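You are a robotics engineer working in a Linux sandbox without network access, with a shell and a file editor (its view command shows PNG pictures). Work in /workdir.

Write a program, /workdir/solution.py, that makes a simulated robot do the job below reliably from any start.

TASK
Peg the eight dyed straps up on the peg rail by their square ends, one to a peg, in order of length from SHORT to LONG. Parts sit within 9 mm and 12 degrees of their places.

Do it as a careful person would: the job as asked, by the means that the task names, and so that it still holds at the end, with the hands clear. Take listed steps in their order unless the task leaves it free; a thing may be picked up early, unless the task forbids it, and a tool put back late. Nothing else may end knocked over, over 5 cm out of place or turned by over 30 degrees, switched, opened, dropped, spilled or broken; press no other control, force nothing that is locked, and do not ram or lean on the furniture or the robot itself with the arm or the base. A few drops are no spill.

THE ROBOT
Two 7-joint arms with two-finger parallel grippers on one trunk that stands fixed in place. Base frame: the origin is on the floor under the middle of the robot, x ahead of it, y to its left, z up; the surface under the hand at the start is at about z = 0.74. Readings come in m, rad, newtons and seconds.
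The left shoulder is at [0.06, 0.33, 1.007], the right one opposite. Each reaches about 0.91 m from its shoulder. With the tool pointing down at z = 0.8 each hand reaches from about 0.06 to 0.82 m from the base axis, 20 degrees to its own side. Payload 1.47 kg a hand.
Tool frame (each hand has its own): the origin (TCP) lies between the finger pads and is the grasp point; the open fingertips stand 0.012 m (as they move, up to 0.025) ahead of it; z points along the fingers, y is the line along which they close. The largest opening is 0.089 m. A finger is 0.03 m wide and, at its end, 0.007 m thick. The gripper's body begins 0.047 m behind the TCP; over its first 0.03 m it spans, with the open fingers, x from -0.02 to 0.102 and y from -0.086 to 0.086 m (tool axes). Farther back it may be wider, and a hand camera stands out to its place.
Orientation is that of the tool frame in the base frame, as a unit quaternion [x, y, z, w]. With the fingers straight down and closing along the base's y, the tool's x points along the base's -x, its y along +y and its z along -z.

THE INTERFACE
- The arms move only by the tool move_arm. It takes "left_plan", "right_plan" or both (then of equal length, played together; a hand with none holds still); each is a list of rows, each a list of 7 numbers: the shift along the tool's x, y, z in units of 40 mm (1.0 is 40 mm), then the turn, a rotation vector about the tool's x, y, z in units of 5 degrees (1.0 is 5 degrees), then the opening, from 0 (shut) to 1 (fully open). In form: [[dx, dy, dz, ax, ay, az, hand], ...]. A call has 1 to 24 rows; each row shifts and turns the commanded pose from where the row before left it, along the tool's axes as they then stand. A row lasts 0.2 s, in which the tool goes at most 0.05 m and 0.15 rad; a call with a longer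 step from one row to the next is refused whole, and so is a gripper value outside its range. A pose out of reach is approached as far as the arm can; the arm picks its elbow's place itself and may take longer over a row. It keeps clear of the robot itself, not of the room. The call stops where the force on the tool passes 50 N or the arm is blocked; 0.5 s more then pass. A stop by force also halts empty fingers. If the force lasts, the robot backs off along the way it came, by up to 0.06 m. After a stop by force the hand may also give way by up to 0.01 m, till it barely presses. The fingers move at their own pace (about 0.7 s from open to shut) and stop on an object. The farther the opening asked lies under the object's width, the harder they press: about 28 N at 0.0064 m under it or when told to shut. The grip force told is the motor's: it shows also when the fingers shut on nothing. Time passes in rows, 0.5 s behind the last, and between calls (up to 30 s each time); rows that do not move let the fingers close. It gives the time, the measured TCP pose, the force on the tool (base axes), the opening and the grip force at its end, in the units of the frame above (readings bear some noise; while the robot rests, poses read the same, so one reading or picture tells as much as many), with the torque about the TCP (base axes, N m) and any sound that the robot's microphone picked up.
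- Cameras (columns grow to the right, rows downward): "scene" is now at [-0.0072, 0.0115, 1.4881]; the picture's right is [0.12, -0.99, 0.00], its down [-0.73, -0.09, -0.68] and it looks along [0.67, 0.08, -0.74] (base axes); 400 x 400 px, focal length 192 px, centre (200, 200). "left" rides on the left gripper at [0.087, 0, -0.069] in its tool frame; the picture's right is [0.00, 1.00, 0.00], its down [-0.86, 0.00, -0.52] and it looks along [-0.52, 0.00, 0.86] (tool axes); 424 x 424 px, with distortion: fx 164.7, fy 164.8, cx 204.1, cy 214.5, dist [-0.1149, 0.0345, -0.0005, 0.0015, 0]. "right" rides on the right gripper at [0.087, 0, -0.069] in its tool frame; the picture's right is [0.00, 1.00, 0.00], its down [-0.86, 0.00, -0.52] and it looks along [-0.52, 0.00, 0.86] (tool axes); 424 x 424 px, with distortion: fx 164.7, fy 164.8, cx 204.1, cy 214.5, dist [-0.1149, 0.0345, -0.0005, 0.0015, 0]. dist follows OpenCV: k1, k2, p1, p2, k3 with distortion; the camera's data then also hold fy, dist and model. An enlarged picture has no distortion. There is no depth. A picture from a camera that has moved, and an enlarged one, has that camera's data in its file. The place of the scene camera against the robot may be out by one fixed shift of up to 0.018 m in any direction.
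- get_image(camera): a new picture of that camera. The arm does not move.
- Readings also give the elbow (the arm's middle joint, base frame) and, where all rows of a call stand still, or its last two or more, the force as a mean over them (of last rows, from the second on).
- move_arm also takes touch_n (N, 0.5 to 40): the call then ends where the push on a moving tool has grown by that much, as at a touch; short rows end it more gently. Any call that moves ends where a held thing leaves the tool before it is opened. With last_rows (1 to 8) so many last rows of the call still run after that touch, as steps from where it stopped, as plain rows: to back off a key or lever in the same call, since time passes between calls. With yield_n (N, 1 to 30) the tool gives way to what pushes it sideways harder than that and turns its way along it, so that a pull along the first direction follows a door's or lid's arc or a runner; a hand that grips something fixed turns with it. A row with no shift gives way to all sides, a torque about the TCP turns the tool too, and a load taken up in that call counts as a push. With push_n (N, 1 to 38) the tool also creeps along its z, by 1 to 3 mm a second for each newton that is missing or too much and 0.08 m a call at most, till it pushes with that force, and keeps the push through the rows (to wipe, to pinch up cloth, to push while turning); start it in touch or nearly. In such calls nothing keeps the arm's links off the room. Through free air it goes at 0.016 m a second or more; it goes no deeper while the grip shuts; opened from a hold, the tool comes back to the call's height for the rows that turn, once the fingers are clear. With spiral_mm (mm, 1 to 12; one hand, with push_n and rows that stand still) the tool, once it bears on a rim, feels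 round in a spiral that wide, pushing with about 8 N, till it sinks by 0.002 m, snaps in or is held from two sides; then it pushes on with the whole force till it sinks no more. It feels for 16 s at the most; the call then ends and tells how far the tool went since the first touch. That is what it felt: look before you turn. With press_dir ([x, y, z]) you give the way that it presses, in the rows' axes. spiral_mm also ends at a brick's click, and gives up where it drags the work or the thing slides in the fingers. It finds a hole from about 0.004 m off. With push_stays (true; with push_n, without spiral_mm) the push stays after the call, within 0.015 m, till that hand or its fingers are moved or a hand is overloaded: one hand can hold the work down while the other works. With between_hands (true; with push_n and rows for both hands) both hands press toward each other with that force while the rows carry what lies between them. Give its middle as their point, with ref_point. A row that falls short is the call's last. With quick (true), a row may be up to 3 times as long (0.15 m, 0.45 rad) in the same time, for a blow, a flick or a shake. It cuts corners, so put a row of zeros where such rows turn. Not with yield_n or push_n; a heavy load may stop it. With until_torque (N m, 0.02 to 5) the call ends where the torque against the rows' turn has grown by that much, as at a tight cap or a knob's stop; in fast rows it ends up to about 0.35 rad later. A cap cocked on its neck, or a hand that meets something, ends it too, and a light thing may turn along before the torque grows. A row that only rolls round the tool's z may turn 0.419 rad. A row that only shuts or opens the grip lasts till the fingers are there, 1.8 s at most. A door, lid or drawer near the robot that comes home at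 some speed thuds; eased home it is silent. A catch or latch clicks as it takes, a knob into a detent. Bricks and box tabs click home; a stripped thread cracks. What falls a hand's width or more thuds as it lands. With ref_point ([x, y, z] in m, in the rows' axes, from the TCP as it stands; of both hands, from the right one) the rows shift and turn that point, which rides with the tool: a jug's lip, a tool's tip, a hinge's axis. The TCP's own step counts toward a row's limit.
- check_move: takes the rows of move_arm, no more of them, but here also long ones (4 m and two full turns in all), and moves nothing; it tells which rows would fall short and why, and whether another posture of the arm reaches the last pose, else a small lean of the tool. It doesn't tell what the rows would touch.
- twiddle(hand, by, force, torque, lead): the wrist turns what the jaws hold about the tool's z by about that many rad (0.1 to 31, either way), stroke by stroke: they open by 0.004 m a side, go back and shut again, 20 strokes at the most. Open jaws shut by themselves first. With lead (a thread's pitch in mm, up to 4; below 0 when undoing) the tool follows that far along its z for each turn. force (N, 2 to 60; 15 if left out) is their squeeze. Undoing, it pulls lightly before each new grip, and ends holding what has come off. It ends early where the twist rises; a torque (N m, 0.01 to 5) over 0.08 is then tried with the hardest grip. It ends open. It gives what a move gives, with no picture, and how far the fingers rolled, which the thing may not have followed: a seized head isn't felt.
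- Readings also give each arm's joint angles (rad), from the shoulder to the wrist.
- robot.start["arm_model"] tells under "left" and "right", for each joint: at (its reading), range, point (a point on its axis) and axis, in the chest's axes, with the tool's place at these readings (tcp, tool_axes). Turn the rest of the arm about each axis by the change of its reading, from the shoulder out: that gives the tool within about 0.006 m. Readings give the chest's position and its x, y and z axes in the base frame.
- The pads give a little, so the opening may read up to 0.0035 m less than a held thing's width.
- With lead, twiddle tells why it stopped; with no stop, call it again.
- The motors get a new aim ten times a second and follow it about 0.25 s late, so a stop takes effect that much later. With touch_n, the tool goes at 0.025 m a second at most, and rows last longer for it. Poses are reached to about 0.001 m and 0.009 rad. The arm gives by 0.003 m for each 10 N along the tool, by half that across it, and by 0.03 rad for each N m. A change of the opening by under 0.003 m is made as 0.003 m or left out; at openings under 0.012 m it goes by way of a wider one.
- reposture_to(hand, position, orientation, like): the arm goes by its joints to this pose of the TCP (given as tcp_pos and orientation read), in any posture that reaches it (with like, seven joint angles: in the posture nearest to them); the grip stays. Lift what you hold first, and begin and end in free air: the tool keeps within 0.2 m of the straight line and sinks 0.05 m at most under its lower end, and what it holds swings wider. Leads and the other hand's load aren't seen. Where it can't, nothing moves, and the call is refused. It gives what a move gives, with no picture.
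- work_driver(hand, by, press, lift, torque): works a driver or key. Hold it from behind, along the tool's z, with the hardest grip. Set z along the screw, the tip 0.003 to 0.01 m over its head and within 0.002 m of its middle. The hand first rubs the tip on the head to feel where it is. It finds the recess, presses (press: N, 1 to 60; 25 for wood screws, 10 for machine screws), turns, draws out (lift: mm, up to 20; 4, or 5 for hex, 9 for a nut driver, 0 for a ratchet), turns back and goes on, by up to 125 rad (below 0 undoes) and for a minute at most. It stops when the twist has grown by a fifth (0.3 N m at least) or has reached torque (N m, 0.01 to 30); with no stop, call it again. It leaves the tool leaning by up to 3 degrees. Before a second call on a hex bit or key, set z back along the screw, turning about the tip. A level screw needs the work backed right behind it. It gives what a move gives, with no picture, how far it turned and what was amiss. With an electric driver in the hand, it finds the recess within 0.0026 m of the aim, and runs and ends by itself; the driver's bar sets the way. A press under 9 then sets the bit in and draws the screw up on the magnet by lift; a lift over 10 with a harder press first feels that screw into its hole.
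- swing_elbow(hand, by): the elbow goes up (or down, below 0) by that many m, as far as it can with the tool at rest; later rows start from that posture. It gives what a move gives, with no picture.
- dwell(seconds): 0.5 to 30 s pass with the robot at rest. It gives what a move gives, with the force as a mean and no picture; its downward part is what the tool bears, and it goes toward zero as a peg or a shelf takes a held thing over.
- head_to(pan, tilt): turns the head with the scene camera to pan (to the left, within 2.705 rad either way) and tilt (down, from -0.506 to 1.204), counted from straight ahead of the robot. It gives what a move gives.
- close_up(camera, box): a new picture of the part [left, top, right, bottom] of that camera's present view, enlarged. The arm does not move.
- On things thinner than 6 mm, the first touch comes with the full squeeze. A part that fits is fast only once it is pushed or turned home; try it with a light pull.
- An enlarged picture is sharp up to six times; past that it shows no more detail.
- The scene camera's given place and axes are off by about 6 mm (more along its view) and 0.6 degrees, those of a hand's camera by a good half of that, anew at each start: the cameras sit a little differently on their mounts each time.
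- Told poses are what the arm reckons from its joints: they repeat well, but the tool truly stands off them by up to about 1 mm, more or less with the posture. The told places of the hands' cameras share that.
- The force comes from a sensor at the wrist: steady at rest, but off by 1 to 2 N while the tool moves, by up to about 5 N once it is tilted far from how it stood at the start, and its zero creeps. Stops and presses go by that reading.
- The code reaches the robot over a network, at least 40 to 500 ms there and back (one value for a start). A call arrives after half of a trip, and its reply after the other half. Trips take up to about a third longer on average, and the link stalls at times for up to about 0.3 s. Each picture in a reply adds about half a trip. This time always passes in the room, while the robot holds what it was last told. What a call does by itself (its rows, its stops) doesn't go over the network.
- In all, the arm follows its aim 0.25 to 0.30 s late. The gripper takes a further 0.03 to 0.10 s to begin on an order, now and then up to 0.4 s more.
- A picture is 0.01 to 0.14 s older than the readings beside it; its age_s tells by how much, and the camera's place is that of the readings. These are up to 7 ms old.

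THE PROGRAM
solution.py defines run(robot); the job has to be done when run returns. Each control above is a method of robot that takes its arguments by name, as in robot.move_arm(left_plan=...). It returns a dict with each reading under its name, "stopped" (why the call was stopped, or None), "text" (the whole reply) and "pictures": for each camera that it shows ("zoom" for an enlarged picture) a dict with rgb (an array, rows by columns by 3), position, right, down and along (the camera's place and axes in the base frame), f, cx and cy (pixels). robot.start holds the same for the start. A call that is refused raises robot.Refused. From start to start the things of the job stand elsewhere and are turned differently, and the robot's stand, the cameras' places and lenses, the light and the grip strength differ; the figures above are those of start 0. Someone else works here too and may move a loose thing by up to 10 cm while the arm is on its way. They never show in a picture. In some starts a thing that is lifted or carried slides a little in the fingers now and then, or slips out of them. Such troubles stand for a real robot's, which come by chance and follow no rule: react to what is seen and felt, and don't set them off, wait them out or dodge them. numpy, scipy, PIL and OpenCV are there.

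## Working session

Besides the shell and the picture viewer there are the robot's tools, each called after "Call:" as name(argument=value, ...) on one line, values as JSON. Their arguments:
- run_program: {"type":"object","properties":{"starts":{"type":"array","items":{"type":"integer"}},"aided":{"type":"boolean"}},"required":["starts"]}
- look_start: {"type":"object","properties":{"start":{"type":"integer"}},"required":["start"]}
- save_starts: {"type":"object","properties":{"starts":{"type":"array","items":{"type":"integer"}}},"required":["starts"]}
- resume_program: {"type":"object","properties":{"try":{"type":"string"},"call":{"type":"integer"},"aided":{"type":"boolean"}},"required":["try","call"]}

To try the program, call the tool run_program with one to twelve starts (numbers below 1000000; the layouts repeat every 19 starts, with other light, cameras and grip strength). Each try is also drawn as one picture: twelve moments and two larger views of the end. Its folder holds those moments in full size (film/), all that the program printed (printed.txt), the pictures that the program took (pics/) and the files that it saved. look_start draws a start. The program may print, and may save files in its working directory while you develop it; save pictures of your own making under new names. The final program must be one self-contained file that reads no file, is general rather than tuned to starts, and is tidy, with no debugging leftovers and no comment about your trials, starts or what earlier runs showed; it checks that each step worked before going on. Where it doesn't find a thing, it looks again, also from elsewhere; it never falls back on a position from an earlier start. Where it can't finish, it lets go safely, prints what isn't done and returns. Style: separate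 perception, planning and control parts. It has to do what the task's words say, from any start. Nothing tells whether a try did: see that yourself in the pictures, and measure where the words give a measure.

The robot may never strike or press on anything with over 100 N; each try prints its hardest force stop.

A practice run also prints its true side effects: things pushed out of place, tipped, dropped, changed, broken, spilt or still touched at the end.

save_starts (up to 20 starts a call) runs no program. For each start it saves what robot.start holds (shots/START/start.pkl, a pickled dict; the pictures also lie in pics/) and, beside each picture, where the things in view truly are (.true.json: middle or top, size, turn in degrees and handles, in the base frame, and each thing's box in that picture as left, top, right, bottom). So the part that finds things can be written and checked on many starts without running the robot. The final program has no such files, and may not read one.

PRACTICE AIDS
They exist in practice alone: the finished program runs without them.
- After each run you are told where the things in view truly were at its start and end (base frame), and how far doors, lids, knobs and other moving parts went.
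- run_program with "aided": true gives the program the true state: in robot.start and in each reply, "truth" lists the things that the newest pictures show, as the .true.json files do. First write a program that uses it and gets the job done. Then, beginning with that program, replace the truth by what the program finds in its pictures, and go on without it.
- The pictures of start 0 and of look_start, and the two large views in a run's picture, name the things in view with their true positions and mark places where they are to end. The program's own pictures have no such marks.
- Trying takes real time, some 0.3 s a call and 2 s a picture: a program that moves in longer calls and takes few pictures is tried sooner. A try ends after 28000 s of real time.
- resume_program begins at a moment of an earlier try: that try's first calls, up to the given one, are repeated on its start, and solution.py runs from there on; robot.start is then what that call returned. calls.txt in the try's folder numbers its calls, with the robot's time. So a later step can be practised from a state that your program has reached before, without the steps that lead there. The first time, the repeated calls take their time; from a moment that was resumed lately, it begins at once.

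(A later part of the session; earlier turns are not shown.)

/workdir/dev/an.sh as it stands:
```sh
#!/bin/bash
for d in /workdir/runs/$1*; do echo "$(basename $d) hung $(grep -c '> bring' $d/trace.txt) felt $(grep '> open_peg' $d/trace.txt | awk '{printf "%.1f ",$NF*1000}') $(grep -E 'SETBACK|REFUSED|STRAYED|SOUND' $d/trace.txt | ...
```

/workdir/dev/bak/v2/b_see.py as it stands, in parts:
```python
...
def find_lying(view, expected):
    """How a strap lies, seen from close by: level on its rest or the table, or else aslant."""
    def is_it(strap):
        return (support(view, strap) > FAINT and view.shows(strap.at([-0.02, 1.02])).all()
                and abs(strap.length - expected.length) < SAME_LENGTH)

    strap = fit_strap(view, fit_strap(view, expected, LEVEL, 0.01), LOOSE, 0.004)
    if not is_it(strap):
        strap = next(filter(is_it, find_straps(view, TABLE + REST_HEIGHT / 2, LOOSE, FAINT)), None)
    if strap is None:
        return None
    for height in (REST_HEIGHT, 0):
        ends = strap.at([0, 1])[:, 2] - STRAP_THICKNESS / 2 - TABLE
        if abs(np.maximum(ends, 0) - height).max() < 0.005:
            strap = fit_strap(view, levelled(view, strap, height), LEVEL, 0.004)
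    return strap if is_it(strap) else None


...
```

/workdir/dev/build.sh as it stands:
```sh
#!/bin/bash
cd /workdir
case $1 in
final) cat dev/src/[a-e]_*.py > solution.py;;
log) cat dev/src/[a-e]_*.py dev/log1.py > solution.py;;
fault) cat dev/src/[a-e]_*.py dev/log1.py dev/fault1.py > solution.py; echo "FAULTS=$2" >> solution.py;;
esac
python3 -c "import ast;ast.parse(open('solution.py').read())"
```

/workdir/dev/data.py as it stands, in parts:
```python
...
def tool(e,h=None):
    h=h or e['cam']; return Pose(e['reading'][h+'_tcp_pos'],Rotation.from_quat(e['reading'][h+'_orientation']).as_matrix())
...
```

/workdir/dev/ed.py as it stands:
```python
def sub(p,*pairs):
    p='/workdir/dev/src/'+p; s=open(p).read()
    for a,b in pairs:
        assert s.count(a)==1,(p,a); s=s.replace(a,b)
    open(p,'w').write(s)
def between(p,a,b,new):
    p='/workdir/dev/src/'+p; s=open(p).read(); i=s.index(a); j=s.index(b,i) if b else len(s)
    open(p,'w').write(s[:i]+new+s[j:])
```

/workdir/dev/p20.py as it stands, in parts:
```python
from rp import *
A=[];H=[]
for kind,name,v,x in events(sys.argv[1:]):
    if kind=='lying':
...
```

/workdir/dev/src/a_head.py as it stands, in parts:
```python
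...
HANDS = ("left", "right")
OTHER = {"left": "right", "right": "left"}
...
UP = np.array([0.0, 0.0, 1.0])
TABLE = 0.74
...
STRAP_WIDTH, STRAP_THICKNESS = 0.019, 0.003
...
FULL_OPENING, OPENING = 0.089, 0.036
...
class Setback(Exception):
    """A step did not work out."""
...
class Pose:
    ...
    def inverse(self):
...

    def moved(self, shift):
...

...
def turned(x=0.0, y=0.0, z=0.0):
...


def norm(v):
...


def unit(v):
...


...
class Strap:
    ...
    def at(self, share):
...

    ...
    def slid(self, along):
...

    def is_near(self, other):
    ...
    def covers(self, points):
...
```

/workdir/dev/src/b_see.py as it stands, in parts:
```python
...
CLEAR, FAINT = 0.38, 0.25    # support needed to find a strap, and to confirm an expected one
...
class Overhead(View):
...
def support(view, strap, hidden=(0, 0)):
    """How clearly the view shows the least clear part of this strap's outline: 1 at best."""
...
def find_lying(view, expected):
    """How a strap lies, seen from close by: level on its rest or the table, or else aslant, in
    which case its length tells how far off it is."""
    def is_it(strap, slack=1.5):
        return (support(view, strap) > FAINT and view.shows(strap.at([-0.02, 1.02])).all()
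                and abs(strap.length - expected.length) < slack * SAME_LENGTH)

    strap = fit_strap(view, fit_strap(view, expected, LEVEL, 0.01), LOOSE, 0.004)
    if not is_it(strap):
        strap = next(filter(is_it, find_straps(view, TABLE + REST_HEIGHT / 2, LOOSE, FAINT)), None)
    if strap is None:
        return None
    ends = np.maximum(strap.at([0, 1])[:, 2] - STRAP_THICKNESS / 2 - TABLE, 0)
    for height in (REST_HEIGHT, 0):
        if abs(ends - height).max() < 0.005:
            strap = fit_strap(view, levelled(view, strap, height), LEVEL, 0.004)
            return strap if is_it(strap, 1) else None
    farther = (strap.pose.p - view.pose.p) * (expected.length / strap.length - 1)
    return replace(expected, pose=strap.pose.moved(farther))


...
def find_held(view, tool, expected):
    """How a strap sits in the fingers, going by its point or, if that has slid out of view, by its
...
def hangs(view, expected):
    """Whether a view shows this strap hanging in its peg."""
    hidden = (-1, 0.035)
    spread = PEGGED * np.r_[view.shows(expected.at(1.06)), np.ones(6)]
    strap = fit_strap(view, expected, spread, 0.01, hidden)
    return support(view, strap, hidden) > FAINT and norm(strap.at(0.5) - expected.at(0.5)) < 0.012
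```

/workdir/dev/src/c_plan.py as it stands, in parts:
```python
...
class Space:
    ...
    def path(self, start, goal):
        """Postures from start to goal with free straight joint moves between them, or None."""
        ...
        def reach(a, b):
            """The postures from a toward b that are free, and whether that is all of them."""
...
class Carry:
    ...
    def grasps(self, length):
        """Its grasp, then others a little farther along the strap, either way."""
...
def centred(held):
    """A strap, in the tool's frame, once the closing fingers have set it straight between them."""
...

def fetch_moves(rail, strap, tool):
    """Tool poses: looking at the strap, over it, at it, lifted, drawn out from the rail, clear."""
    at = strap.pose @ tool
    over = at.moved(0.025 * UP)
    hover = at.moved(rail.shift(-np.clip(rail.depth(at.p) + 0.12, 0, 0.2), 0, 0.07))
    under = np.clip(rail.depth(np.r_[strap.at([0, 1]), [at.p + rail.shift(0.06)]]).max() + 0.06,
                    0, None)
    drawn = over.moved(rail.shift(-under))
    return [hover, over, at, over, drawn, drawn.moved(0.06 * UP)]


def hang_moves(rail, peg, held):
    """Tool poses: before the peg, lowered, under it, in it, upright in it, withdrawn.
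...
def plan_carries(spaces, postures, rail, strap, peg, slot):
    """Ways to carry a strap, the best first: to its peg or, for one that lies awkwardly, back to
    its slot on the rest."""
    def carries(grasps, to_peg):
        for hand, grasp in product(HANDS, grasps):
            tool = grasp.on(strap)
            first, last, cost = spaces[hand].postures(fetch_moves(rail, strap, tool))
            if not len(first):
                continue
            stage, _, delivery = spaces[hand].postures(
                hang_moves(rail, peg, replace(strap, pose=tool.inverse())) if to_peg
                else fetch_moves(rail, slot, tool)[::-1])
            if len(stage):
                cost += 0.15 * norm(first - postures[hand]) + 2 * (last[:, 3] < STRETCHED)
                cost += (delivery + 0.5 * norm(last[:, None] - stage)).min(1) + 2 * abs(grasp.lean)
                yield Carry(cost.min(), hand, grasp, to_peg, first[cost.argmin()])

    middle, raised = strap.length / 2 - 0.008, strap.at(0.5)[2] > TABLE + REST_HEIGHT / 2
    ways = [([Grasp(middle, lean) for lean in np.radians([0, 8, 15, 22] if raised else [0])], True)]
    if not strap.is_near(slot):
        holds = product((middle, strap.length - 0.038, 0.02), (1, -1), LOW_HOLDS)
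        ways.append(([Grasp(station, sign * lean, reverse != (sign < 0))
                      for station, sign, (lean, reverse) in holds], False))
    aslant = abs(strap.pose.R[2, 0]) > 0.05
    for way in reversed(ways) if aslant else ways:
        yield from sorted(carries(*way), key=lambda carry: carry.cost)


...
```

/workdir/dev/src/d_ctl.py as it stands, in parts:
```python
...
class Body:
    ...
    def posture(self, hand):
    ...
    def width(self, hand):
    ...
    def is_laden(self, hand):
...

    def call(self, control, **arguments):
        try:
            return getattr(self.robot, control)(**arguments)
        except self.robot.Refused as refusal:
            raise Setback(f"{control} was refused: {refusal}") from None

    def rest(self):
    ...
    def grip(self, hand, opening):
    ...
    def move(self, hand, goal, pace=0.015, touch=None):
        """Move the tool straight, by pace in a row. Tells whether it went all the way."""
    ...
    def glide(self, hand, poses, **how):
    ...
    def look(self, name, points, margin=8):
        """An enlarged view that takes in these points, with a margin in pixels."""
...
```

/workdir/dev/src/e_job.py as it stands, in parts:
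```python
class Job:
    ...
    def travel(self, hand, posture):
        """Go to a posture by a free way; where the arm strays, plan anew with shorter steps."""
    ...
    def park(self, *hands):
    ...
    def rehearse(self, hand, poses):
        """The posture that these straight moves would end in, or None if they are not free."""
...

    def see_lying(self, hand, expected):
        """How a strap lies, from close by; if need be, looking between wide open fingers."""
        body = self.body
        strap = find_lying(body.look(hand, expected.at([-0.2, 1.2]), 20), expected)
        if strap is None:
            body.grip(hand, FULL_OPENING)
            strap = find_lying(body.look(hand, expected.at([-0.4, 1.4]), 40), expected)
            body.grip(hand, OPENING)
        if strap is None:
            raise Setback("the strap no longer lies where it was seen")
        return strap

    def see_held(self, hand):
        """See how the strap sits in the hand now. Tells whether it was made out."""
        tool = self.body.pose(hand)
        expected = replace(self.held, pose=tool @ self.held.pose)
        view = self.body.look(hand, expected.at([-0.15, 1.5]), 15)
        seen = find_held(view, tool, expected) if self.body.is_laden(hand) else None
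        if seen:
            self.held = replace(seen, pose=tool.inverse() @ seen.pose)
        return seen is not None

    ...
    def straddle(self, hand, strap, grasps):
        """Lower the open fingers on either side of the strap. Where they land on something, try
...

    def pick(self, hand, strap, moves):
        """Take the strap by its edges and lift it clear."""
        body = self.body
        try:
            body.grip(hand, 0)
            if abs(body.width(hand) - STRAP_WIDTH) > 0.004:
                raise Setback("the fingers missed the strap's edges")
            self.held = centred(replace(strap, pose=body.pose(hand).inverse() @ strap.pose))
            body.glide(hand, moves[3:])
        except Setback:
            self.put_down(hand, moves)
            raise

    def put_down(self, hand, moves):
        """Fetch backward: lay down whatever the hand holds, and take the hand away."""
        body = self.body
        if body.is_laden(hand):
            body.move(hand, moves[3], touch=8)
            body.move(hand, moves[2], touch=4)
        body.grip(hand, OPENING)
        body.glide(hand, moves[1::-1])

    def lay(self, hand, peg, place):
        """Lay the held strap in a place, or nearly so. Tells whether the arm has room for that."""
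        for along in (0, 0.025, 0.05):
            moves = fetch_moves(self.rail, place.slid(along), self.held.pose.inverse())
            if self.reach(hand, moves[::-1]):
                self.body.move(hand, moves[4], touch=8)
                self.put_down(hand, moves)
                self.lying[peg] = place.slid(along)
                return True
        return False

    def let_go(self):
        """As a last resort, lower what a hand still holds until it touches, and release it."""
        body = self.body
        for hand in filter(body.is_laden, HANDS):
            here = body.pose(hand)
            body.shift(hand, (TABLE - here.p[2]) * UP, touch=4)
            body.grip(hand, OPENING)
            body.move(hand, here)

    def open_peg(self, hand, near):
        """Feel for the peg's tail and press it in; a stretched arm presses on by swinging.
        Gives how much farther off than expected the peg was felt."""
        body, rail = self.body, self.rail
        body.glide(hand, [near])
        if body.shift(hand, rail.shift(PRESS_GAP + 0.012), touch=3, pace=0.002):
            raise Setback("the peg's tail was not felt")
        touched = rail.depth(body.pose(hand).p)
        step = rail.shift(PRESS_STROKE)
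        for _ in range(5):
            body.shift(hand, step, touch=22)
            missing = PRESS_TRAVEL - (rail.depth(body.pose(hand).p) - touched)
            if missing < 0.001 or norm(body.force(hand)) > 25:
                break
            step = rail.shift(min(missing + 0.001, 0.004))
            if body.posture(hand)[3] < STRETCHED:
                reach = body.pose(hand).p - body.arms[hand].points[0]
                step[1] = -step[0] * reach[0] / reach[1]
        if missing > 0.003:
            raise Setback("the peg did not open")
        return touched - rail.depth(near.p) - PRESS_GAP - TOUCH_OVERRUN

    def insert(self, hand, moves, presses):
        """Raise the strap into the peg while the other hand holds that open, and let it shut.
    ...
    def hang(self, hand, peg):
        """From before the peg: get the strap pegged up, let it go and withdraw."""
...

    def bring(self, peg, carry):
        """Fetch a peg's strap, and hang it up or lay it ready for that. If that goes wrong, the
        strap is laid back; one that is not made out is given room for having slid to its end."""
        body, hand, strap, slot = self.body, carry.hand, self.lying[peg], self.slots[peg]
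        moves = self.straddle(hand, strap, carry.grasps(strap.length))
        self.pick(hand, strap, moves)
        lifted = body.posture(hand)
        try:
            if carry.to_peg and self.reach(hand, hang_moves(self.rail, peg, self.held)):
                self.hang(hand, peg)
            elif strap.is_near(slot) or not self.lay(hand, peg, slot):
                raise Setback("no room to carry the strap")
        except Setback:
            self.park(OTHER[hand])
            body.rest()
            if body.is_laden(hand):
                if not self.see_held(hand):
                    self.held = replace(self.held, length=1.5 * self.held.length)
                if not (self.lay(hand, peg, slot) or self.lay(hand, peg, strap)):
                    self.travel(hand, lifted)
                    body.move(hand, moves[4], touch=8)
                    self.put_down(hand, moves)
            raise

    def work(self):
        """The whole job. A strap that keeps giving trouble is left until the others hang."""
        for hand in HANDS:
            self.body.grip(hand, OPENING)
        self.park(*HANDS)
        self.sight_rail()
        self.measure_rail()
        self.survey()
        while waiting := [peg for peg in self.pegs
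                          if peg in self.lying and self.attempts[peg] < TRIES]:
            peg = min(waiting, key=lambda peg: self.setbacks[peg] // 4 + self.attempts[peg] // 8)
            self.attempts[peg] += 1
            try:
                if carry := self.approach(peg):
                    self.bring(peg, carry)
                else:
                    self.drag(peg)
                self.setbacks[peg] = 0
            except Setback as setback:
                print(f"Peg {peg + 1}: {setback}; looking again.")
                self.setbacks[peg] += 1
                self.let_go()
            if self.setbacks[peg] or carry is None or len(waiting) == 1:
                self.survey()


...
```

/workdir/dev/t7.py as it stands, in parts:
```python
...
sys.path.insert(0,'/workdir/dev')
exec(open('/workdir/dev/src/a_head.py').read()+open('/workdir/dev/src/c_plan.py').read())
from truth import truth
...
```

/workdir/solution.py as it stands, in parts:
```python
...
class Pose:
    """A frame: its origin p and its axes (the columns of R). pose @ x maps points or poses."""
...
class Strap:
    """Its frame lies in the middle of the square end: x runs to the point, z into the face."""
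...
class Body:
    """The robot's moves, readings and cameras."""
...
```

```bash
cd /workdir/dev; cat > /tmp/e.py <<'EOF'
import sys; sys.path.insert(0,'/workdir/dev')
from ed import *
sub('b_see.py',("return support(view, strap, hidden) > FAINT and norm(strap.at(0.5) - expected.at(0.5)) < 0.012","return support(view, strap, hidden) > CLEAR and norm(strap.at(0.5) - expected.at(0.5)) < 0.02"),
('''            return strap if is_it(strap, 1) else None
''','''            excess = (strap.length - expected.length) / 2
            evened = replace(strap.slid(excess), length=strap.length - excess)
            return evened if is_it(strap, 1) else None
'''),
('''level on its rest or the table, or else aslant, in
    which case its length tells how far off it is."""''','''level on its rest or the table, or else aslant.
    Its known length helps to place a level one's square end, and tells an aslant one's distance."""'''))
sub('c_plan.py',('''    aslant = abs(strap.pose.R[2, 0]) > 0.05
    for way in reversed(ways) if aslant else ways:''','''    tumbled = abs(strap.pose.R[2, 0]) > 0.05 and not slot.covers(strap.at([0.25, 0.5]))
    for way in reversed(ways) if tumbled else ways:'''),
('''def fetch_moves(''','''def facing(tool, mount, strap):
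    """The tool's pose once it is turned about its camera so that this faces the strap."""
    camera = tool @ mount
    ray = unit(unit(camera.inverse() @ strap.at([0, 1])).sum(0))
    return camera @ turned(*np.cross((0, 0, 1), ray)) @ mount.inverse()


def fetch_moves('''))
between('e_job.py','    def see_lying(','        if strap is None:\n            raise','''    def see_lying(self, hand, expected):
        """How a strap lies, from close by; if need be, from higher up with the fingers wide."""
        body, hover = self.body, self.body.aim[hand]
        strap = find_lying(body.look(hand, expected.at([-0.2, 1.2]), 20), expected)
        if strap is None:
            higher = hover.moved(0.05 * UP)
            free = [pose for pose in (facing(higher, body.mount[hand], expected), higher)
                    if self.rehearse(hand, [pose]) is not None]
            body.glide(hand, free[:1])
            body.grip(hand, FULL_OPENING)
            strap = find_lying(body.look(hand, expected.at([-0.4, 1.4]), 40), expected)
            body.grip(hand, OPENING)
            body.glide(hand, [hover])
''')
sub('e_job.py',("seen = find_held(view, tool, expected) if self.body.is_laden(hand) else None","seen = find_held(view, tool, expected) if self.body.holds_edges(hand) else None"))
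between('e_job.py','    def pick(','    def open_peg(','''    def pick(self, hand, strap, moves):
        """Take the strap by its edges and lift it clear."""
        body = self.body
        try:
            body.grip(hand, 0)
            if not body.holds_edges(hand):
                raise Setback("the fingers missed the strap's edges")
            self.held = centred(replace(strap, pose=body.pose(hand).inverse() @ strap.pose))
            body.glide(hand, moves[3:])
        except Setback:
            self.let_go()
            body.grip(hand, OPENING)
            body.glide(hand, moves[1::-1], touch=8)
            raise

    def put_down(self, hand, way):
        """Release the strap at the last of these poses, or where it touches, and go back."""
        body, passed = self.body, []
        for pose in way:
            passed.append(body.aim[hand])
            if not body.move(hand, pose, touch=4):
                break
        body.grip(hand, OPENING)
        body.glide(hand, passed[::-1])

    def lay(self, hand, peg, place, headroom=0.0):
        """Lay the held strap in a place, or nearly so. Tells whether the arm has room for that."""
        for rise, along in product(sorted({headroom, 0}, reverse=True), (0, 0.025, 0.05)):
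            *way, clear = fetch_moves(self.rail, place.slid(along), self.held.pose.inverse())[2:]
            if self.reach(hand, [clear.moved(rise * UP)] + way[::-1]):
                self.put_down(hand, way[::-1])
                self.lying[peg] = place.slid(along)
                return True
        return False

    def let_go(self):
        """As a last resort, put what a hand still holds straight down."""
        for hand in filter(self.body.is_laden, HANDS):
            here = self.body.aim[hand]
            self.put_down(hand, [here.moved((TABLE - here.p[2]) * UP)])

''')
between('e_job.py','    def bring(','    def work(','''    def bring(self, peg, carry):
        """Fetch a peg's strap, and hang it up or lay it ready for that. If that goes wrong, the
        strap is laid back; one that is not made out is given room to have slid or swung."""
        body, hand, strap, slot = self.body, carry.hand, self.lying[peg], self.slots[peg]
        moves = self.straddle(hand, strap, carry.grasps(strap.length))
        self.pick(hand, strap, moves)
        lifted = body.posture(hand)
        try:
            if carry.to_peg and self.reach(hand, hang_moves(self.rail, peg, self.held)):
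                self.hang(hand, peg)
            elif strap.is_near(slot) or not self.lay(hand, peg, slot):
                raise Setback("no room to carry the strap")
        except Setback:
            self.park(OTHER[hand])
            body.rest()
            if body.is_laden(hand):
                room = 0 if self.see_held(hand) else self.held.length / 2
                self.held = replace(self.held, length=self.held.length + room)
                if not any(self.lay(hand, peg, place, room) for place in (slot, strap)):
                    self.travel(hand, lifted)
                    self.put_down(hand, moves[4:1:-1])
            raise

''')
sub('d_ctl.py',('''    def call(self''','''    def holds_edges(self, hand):
        return self.is_laden(hand) and abs(self.width(hand) - STRAP_WIDTH) < 0.004

    def call(self'''))
EOF
python3 /tmp/e.py; ./build.sh fault "{4:('slip',2,1),6:('slip',1,2)}"; awk 'length>100{print FILENAME": "FNR}' src/*.py; OMP_NUM_THREADS=1 timeout 500 python3 p20.py '037*t3'
```

```text
[(0.04, '037_3#43'), (0.32, '037_3#18'), (0.34, '037_3#53'), (0.35, '037_3#28'), (0.35, '037_3#48'), (0.47, '037_3#13'), (0.55, '037_3#23'), (0.65, '037_3#8')]
[(True, 0.03, '037_3#190'), (True, 0.25, '037_3#84'), (True, 0.26, '037_3#173'), (True, 0.26, '037_3#67'), (True, 0.28, '037_3#128'), (True, 0.29, '037_3#146'), (True, 0.29, '037_3#199'), (True, 0.3, '037_3#101')]
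[(False, 0.1, '037_3#164'), (False, 0.11, '037_3#155'), (False, 0.11, '037_3#173'), (False, 0.22, '037_3#173'), (False, 0.73, '037_3#137')]
```

Call:
run_program(starts=[6668,33,25,28])

```text
start 6668: the program ran to its end; ended at 776 s after 512 calls; force stops 0; side effects: none; picture: runs/038_start6668/film.png
truly, at the start (base frame, m): black dyed short strap middle [0.358, -0.125, 0.759], turned -95.0 degrees; brown dyed short strap middle [0.378, 0.083, 0.759], turned -95.0 degrees; black dyed short strap middle [0.348, -0.228, 0.759], turned -95.0 degrees; beige dyed short strap middle [0.368, -0.021, 0.759], turned -95.0 degrees; brown dyed short strap middle [0.382, 0.134, 0.759], turned -95.0 degrees; black dyed short strap middle [0.353, -0.176, 0.759], turned -95.0 degrees; red dyed short strap middle [0.373, 0.031, 0.759], turned -95.0 degrees; black dyed short strap middle [0.363, -0.073, 0.759], turned -95.0 degrees; second rail peg jaw middle [0.575, 0.1, 1.022], turned to -0.0 degrees (shut 0.0, open 27.0); third rail peg jaw middle [0.575, 0.04, 1.022], turned to -0.0 degrees (shut 0.0, open 27.0); first rail peg jaw middle [0.575, 0.16, 1.022], turned to -0.0 degrees (shut 0.0, open 27.0); fourth rail peg jaw middle [0.575, -0.02, 1.022], turned to -0.0 degrees (shut 0.0, open 27.0); fifth rail peg jaw middle [0.575, -0.08, 1.022], turned to -0.0 degrees (shut 0.0, open 27.0); seventh rail peg jaw middle [0.575, -0.2, 1.022], turned to -0.0 degrees (shut 0.0, open 27.0); sixth rail peg jaw middle [0.575, -0.14, 1.022], turned to -0.0 degrees (shut 0.0, open 27.0); eighth rail peg jaw middle [0.575, -0.26, 1.022], turned to -0.0 degrees (shut 0.0, open 27.0)
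truly, at the end (base frame, m): black dyed short strap middle [0.579, 0.16, 0.958], turned -90.0 degrees; brown dyed short strap middle [0.579, 0.1, 0.95], turned -90.0 degrees; black dyed short strap middle [0.579, 0.041, 0.942], turned -90.0 degrees; beige dyed short strap middle [0.579, -0.019, 0.936], turned -90.0 degrees; brown dyed short strap middle [0.579, -0.08, 0.929], turned -90.0 degrees; black dyed short strap middle [0.579, -0.142, 0.92], turned -90.0 degrees; red dyed short strap middle [0.579, -0.201, 0.912], turned 90.0 degrees; black dyed short strap middle [0.579, -0.26, 0.904], turned -90.0 degrees; eighth rail peg jaw middle [0.575, -0.26, 1.022], turned to 4.9 degrees (shut 0.0, open 27.0); seventh rail peg jaw middle [0.575, -0.2, 1.022], turned to 5.1 degrees (shut 0.0, open 27.0); first rail peg jaw middle [0.575, 0.16, 1.022], turned to 5.2 degrees (shut 0.0, open 27.0); sixth rail peg jaw middle [0.575, -0.14, 1.022], turned to 5.1 degrees (shut 0.0, open 27.0); second rail peg jaw middle [0.575, 0.1, 1.022], turned to 4.8 degrees (shut 0.0, open 27.0); fifth rail peg jaw middle [0.575, -0.08, 1.022], turned to 5.3 degrees (shut 0.0, open 27.0); third rail peg jaw middle [0.575, 0.04, 1.022], turned to 5.0 degrees (shut 0.0, open 27.0); fourth rail peg jaw middle [0.574, -0.02, 1.023], turned to 6.5 degrees (shut 0.0, open 27.0)
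truly, parts that move: second rail peg jaw turns from 0 (shut) to 27 (open) degrees: -0 at the start, -0 to 18.2 on the way, 4.8 at the end; third rail peg jaw turns from 0 (shut) to 27 (open) degrees: -0 at the start, -0 to 18.3 on the way, 5 at the end; first rail peg jaw turns from 0 (shut) to 27 (open) degrees: -0 at the start, -0 to 20 on the way, 5.2 at the end; fourth rail peg jaw turns from 0 (shut) to 27 (open) degrees: -0 at the start, -0 to 18.4 on the way, 6.5 at the end; fifth rail peg jaw turns from 0 (shut) to 27 (open) degrees: -0 at the start, -0 to 18.8 on the way, 5.3 at the end; seventh rail peg jaw turns from 0 (shut) to 27 (open) degrees: -0 at the start, -0 to 21 on the way, 5.1 at the end; sixth rail peg jaw turns from 0 (shut) to 27 (open) degrees: -0 at the start, -0 to 20.1 on the way, 5.1 at the end; eighth rail peg jaw turns from 0 (shut) to 27 (open) degrees: -0 at the start, -0 to 18.9 on the way, 4.9 at the end
Peg 5: the strap slid too far in the fingers; looking again.
Peg 6: the strap does not sit well in the peg; looking again.
Peg 7: the strap is not seen in the hand; looking again.
All straps hang in their pegs, from SHORT to LONG.

start 33: the program ran to its end; ended at 699 s after 419 calls; force stops 0; side effects: none; picture: runs/038_start33/film.png
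truly, at the start (base frame, m): black dyed short strap middle [0.609, -0.082, 0.759], turned -96.0 degrees; brown dyed short strap middle [0.631, 0.124, 0.759], turned -96.0 degrees; black dyed short strap middle [0.597, -0.186, 0.759], turned -96.0 degrees; beige dyed short strap middle [0.62, 0.021, 0.759], turned -96.0 degrees; brown dyed short strap middle [0.637, 0.176, 0.759], turned -96.0 degrees; black dyed short strap middle [0.603, -0.134, 0.759], turned -96.0 degrees; red dyed short strap middle [0.626, 0.073, 0.759], turned -96.0 degrees; black dyed short strap middle [0.614, -0.031, 0.759], turned -96.0 degrees
truly, at the end (base frame, m): black dyed short strap middle [0.779, 0.212, 0.954], turned -90.0 degrees; brown dyed short strap middle [0.779, 0.149, 0.949], turned -90.0 degrees; black dyed short strap middle [0.779, 0.09, 0.94], turned -90.0 degrees; beige dyed short strap middle [0.779, 0.029, 0.934], turned -90.0 degrees; brown dyed short strap middle [0.779, -0.028, 0.925], turned -90.0 degrees; black dyed short strap middle [0.779, -0.089, 0.916], turned -90.0 degrees; red dyed short strap middle [0.779, -0.149, 0.911], turned -90.0 degrees; black dyed short strap middle [0.779, -0.209, 0.904], turned -90.0 degrees
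truly, parts that move: first rail peg jaw turns from 0 (shut) to 27 (open) degrees: -0 at the start, -0 to 18.7 on the way, 6.5 at the end; second rail peg jaw turns from 0 (shut) to 27 (open) degrees: -0 at the start, -0 to 19.8 on the way, 5 at the end; third rail peg jaw turns from 0 (shut) to 27 (open) degrees: -0 at the start, -0 to 17.8 on the way, 4.9 at the end; fourth rail peg jaw turns from 0 (shut) to 27 (open) degrees: -0 at the start, -0 to 20.5 on the way, 5.4 at the end; fifth rail peg jaw turns from 0 (shut) to 27 (open) degrees: -0 at the start, -0 to 18.3 on the way, 4.9 at the end; sixth rail peg jaw turns from 0 (shut) to 27 (open) degrees: -0 at the start, -0 to 20.7 on the way, 5.4 at the end; seventh rail peg jaw turns from 0 (shut) to 27 (open) degrees: -0 at the start, -0 to 18.6 on the way, 4.9 at the end; eighth rail peg jaw turns from 0 (shut) to 27 (open) degrees: -0 at the start, -0 to 17.9 on the way, 4.9 at the end
Peg 5: the strap slid too far in the fingers; looking again.
Peg 7: the strap slid too far in the fingers; looking again.
All straps hang in their pegs, from SHORT to LONG.

start 25: the program ran to its end; ended at 698 s after 436 calls; force stops 0; side effects: none; picture: runs/038_start25/film.png
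truly, at the start (base frame, m): black dyed short strap middle [0.431, -0.03, 0.759], turned -101.0 degrees; brown dyed short strap middle [0.471, 0.174, 0.759], turned -101.0 degrees; black dyed short strap middle [0.41, -0.132, 0.759], turned -101.0 degrees; beige dyed short strap middle [0.451, 0.072, 0.759], turned -101.0 degrees; brown dyed short strap middle [0.481, 0.225, 0.759], turned -101.0 degrees; black dyed short strap middle [0.42, -0.081, 0.759], turned -101.0 degrees; red dyed short strap middle [0.461, 0.123, 0.759], turned -101.0 degrees; black dyed short strap middle [0.441, 0.021, 0.759], turned -101.0 degrees; seventh rail peg jaw middle [0.625, -0.1, 1.022], turned to -0.0 degrees (shut 0.0, open 27.0); eighth rail peg jaw middle [0.625, -0.16, 1.022], turned to -0.0 degrees (shut 0.0, open 27.0); sixth rail peg jaw middle [0.625, -0.04, 1.022], turned to -0.0 degrees (shut 0.0, open 27.0); fifth rail peg jaw middle [0.625, 0.02, 1.022], turned to -0.0 degrees (shut 0.0, open 27.0); fourth rail peg jaw middle [0.625, 0.08, 1.022], turned to -0.0 degrees (shut 0.0, open 27.0); second rail peg jaw middle [0.625, 0.2, 1.022], turned to -0.0 degrees (shut 0.0, open 27.0); third rail peg jaw middle [0.625, 0.14, 1.022], turned to -0.0 degrees (shut 0.0, open 27.0); first rail peg jaw middle [0.625, 0.26, 1.022], turned to -0.0 degrees (shut 0.0, open 27.0)
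truly, at the end (base frame, m): black dyed short strap middle [0.629, 0.259, 0.956], turned -90.0 degrees; brown dyed short strap middle [0.629, 0.199, 0.949], turned -90.0 degrees; black dyed short strap middle [0.629, 0.138, 0.942], turned -90.0 degrees; beige dyed short strap middle [0.629, 0.08, 0.935], turned -90.0 degrees; brown dyed short strap middle [0.629, 0.019, 0.927], turned -90.0 degrees; black dyed short strap middle [0.629, -0.04, 0.919], turned -90.0 degrees; red dyed short strap middle [0.629, -0.101, 0.912], turned -90.0 degrees; black dyed short strap middle [0.629, -0.161, 0.904], turned -90.0 degrees; first rail peg jaw middle [0.625, 0.26, 1.022], turned to 5.4 degrees (shut 0.0, open 27.0); second rail peg jaw middle [0.625, 0.2, 1.022], turned to 5.3 degrees (shut 0.0, open 27.0); eighth rail peg jaw middle [0.625, -0.16, 1.022], turned to 5.0 degrees (shut 0.0, open 27.0); third rail peg jaw middle [0.625, 0.14, 1.022], turned to 5.1 degrees (shut 0.0, open 27.0); seventh rail peg jaw middle [0.625, -0.1, 1.022], turned to 4.9 degrees (shut 0.0, open 27.0); fourth rail peg jaw middle [0.625, 0.08, 1.022], turned to 4.7 degrees (shut 0.0, open 27.0); sixth rail peg jaw middle [0.625, -0.04, 1.022], turned to 4.8 degrees (shut 0.0, open 27.0); fifth rail peg jaw middle [0.625, 0.02, 1.022], turned to 4.8 degrees (shut 0.0, open 27.0)
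truly, parts that move: seventh rail peg jaw turns from 0 (shut) to 27 (open) degrees: -0 at the start, -0 to 15.9 on the way, 4.9 at the end; eighth rail peg jaw turns from 0 (shut) to 27 (open) degrees: -0 at the start, -0 to 18.8 on the way, 5 at the end; sixth rail peg jaw turns from 0 (shut) to 27 (open) degrees: -0 at the start, -0 to 17.3 on the way, 4.8 at the end; fifth rail peg jaw turns from 0 (shut) to 27 (open) degrees: -0 at the start, -0 to 16.3 on the way, 4.8 at the end; fourth rail peg jaw turns from 0 (shut) to 27 (open) degrees: -0 at the start, -0 to 17.1 on the way, 4.7 at the end; second rail peg jaw turns from 0 (shut) to 27 (open) degrees: -0 at the start, -0 to 20.8 on the way, 5.3 at the end; third rail peg jaw turns from 0 (shut) to 27 (open) degrees: -0 at the start, -0 to 20 on the way, 5.1 at the end; first rail peg jaw turns from 0 (shut) to 27 (open) degrees: -0 at the start, -0 to 21.2 on the way, 5.4 at the end
Peg 5: the strap slid too far in the fingers; looking again.
Peg 7: the strap slid too far in the fingers; looking again.
All straps hang in their pegs, from SHORT to LONG.

start 28: the program ran to its end; ended at 702 s after 435 calls; force stops 0; side effects: none; picture: runs/038_start28/film.png
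truly, at the start (base frame, m): black dyed short strap middle [0.523, -0.028, 0.759], turned -86.0 degrees; brown dyed short strap middle [0.506, 0.179, 0.759], turned -86.0 degrees; black dyed short strap middle [0.531, -0.132, 0.759], turned -86.0 degrees; beige dyed short strap middle [0.514, 0.075, 0.759], turned -86.0 degrees; brown dyed short strap middle [0.502, 0.231, 0.759], turned -86.0 degrees; black dyed short strap middle [0.527, -0.08, 0.759], turned -86.0 degrees; red dyed short strap middle [0.51, 0.127, 0.759], turned -86.0 degrees; black dyed short strap middle [0.519, 0.023, 0.759], turned -86.0 degrees; seventh rail peg jaw middle [0.675, -0.1, 1.022], turned to -0.0 degrees (shut 0.0, open 27.0); eighth rail peg jaw middle [0.675, -0.16, 1.022], turned to -0.0 degrees (shut 0.0, open 27.0); sixth rail peg jaw middle [0.675, -0.04, 1.022], turned to -0.0 degrees (shut 0.0, open 27.0); second rail peg jaw middle [0.675, 0.2, 1.022], turned to -0.0 degrees (shut 0.0, open 27.0); third rail peg jaw middle [0.675, 0.14, 1.022], turned to -0.0 degrees (shut 0.0, open 27.0); first rail peg jaw middle [0.675, 0.26, 1.022], turned to -0.0 degrees (shut 0.0, open 27.0); fifth rail peg jaw middle [0.675, 0.02, 1.022], turned to -0.0 degrees (shut 0.0, open 27.0); fourth rail peg jaw middle [0.675, 0.08, 1.022], turned to -0.0 degrees (shut 0.0, open 27.0)
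truly, at the end (base frame, m): black dyed short strap middle [0.679, 0.258, 0.958], turned -90.0 degrees; brown dyed short strap middle [0.679, 0.198, 0.95], turned -90.0 degrees; black dyed short strap middle [0.679, 0.139, 0.943], turned -90.0 degrees; beige dyed short strap middle [0.679, 0.078, 0.936], turned -90.0 degrees; brown dyed short strap middle [0.679, 0.02, 0.926], turned -90.0 degrees; black dyed short strap middle [0.679, -0.04, 0.918], turned -90.0 degrees; red dyed short strap middle [0.679, -0.099, 0.911], turned -90.0 degrees; black dyed short strap middle [0.679, -0.159, 0.903], turned -90.0 degrees; first rail peg jaw middle [0.675, 0.26, 1.022], turned to 4.7 degrees (shut 0.0, open 27.0); second rail peg jaw middle [0.675, 0.2, 1.022], turned to 4.9 degrees (shut 0.0, open 27.0); eighth rail peg jaw middle [0.675, -0.16, 1.022], turned to 4.8 degrees (shut 0.0, open 27.0); third rail peg jaw middle [0.675, 0.14, 1.022], turned to 5.1 degrees (shut 0.0, open 27.0); seventh rail peg jaw middle [0.675, -0.1, 1.022], turned to 4.8 degrees (shut 0.0, open 27.0); fourth rail peg jaw middle [0.675, 0.08, 1.022], turned to 5.2 degrees (shut 0.0, open 27.0)
truly, parts that move: seventh rail peg jaw turns from 0 (shut) to 27 (open) degrees: -0 at the start, -0 to 17.6 on the way, 4.8 at the end; eighth rail peg jaw turns from 0 (shut) to 27 (open) degrees: -0 at the start, -0 to 17.4 on the way, 4.8 at the end; sixth rail peg jaw turns from 0 (shut) to 27 (open) degrees: -0 at the start, -0 to 16.7 on the way, 4.7 at the end; second rail peg jaw turns from 0 (shut) to 27 (open) degrees: -0 at the start, -0 to 19.5 on the way, 4.9 at the end; third rail peg jaw turns from 0 (shut) to 27 (open) degrees: -0 at the start, -0 to 19.6 on the way, 5.1 at the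 end; first rail peg jaw turns from 0 (shut) to 27 (open) degrees: -0 at the start, -0 to 18.1 on the way, 4.7 at the end; fifth rail peg jaw turns from 0 (shut) to 27 (open) degrees: -0 at the start, -0 to 17.4 on the way, 6.5 at the end; fourth rail peg jaw turns from 0 (shut) to 27 (open) degrees: -0 at the start, -0 to 19.8 on the way, 5.2 at the end
Peg 5: the strap is not seen in the hand; looking again.
Peg 7: the strap slid too far in the fingers; looking again.
All straps hang in their pegs, from SHORT to LONG.
```

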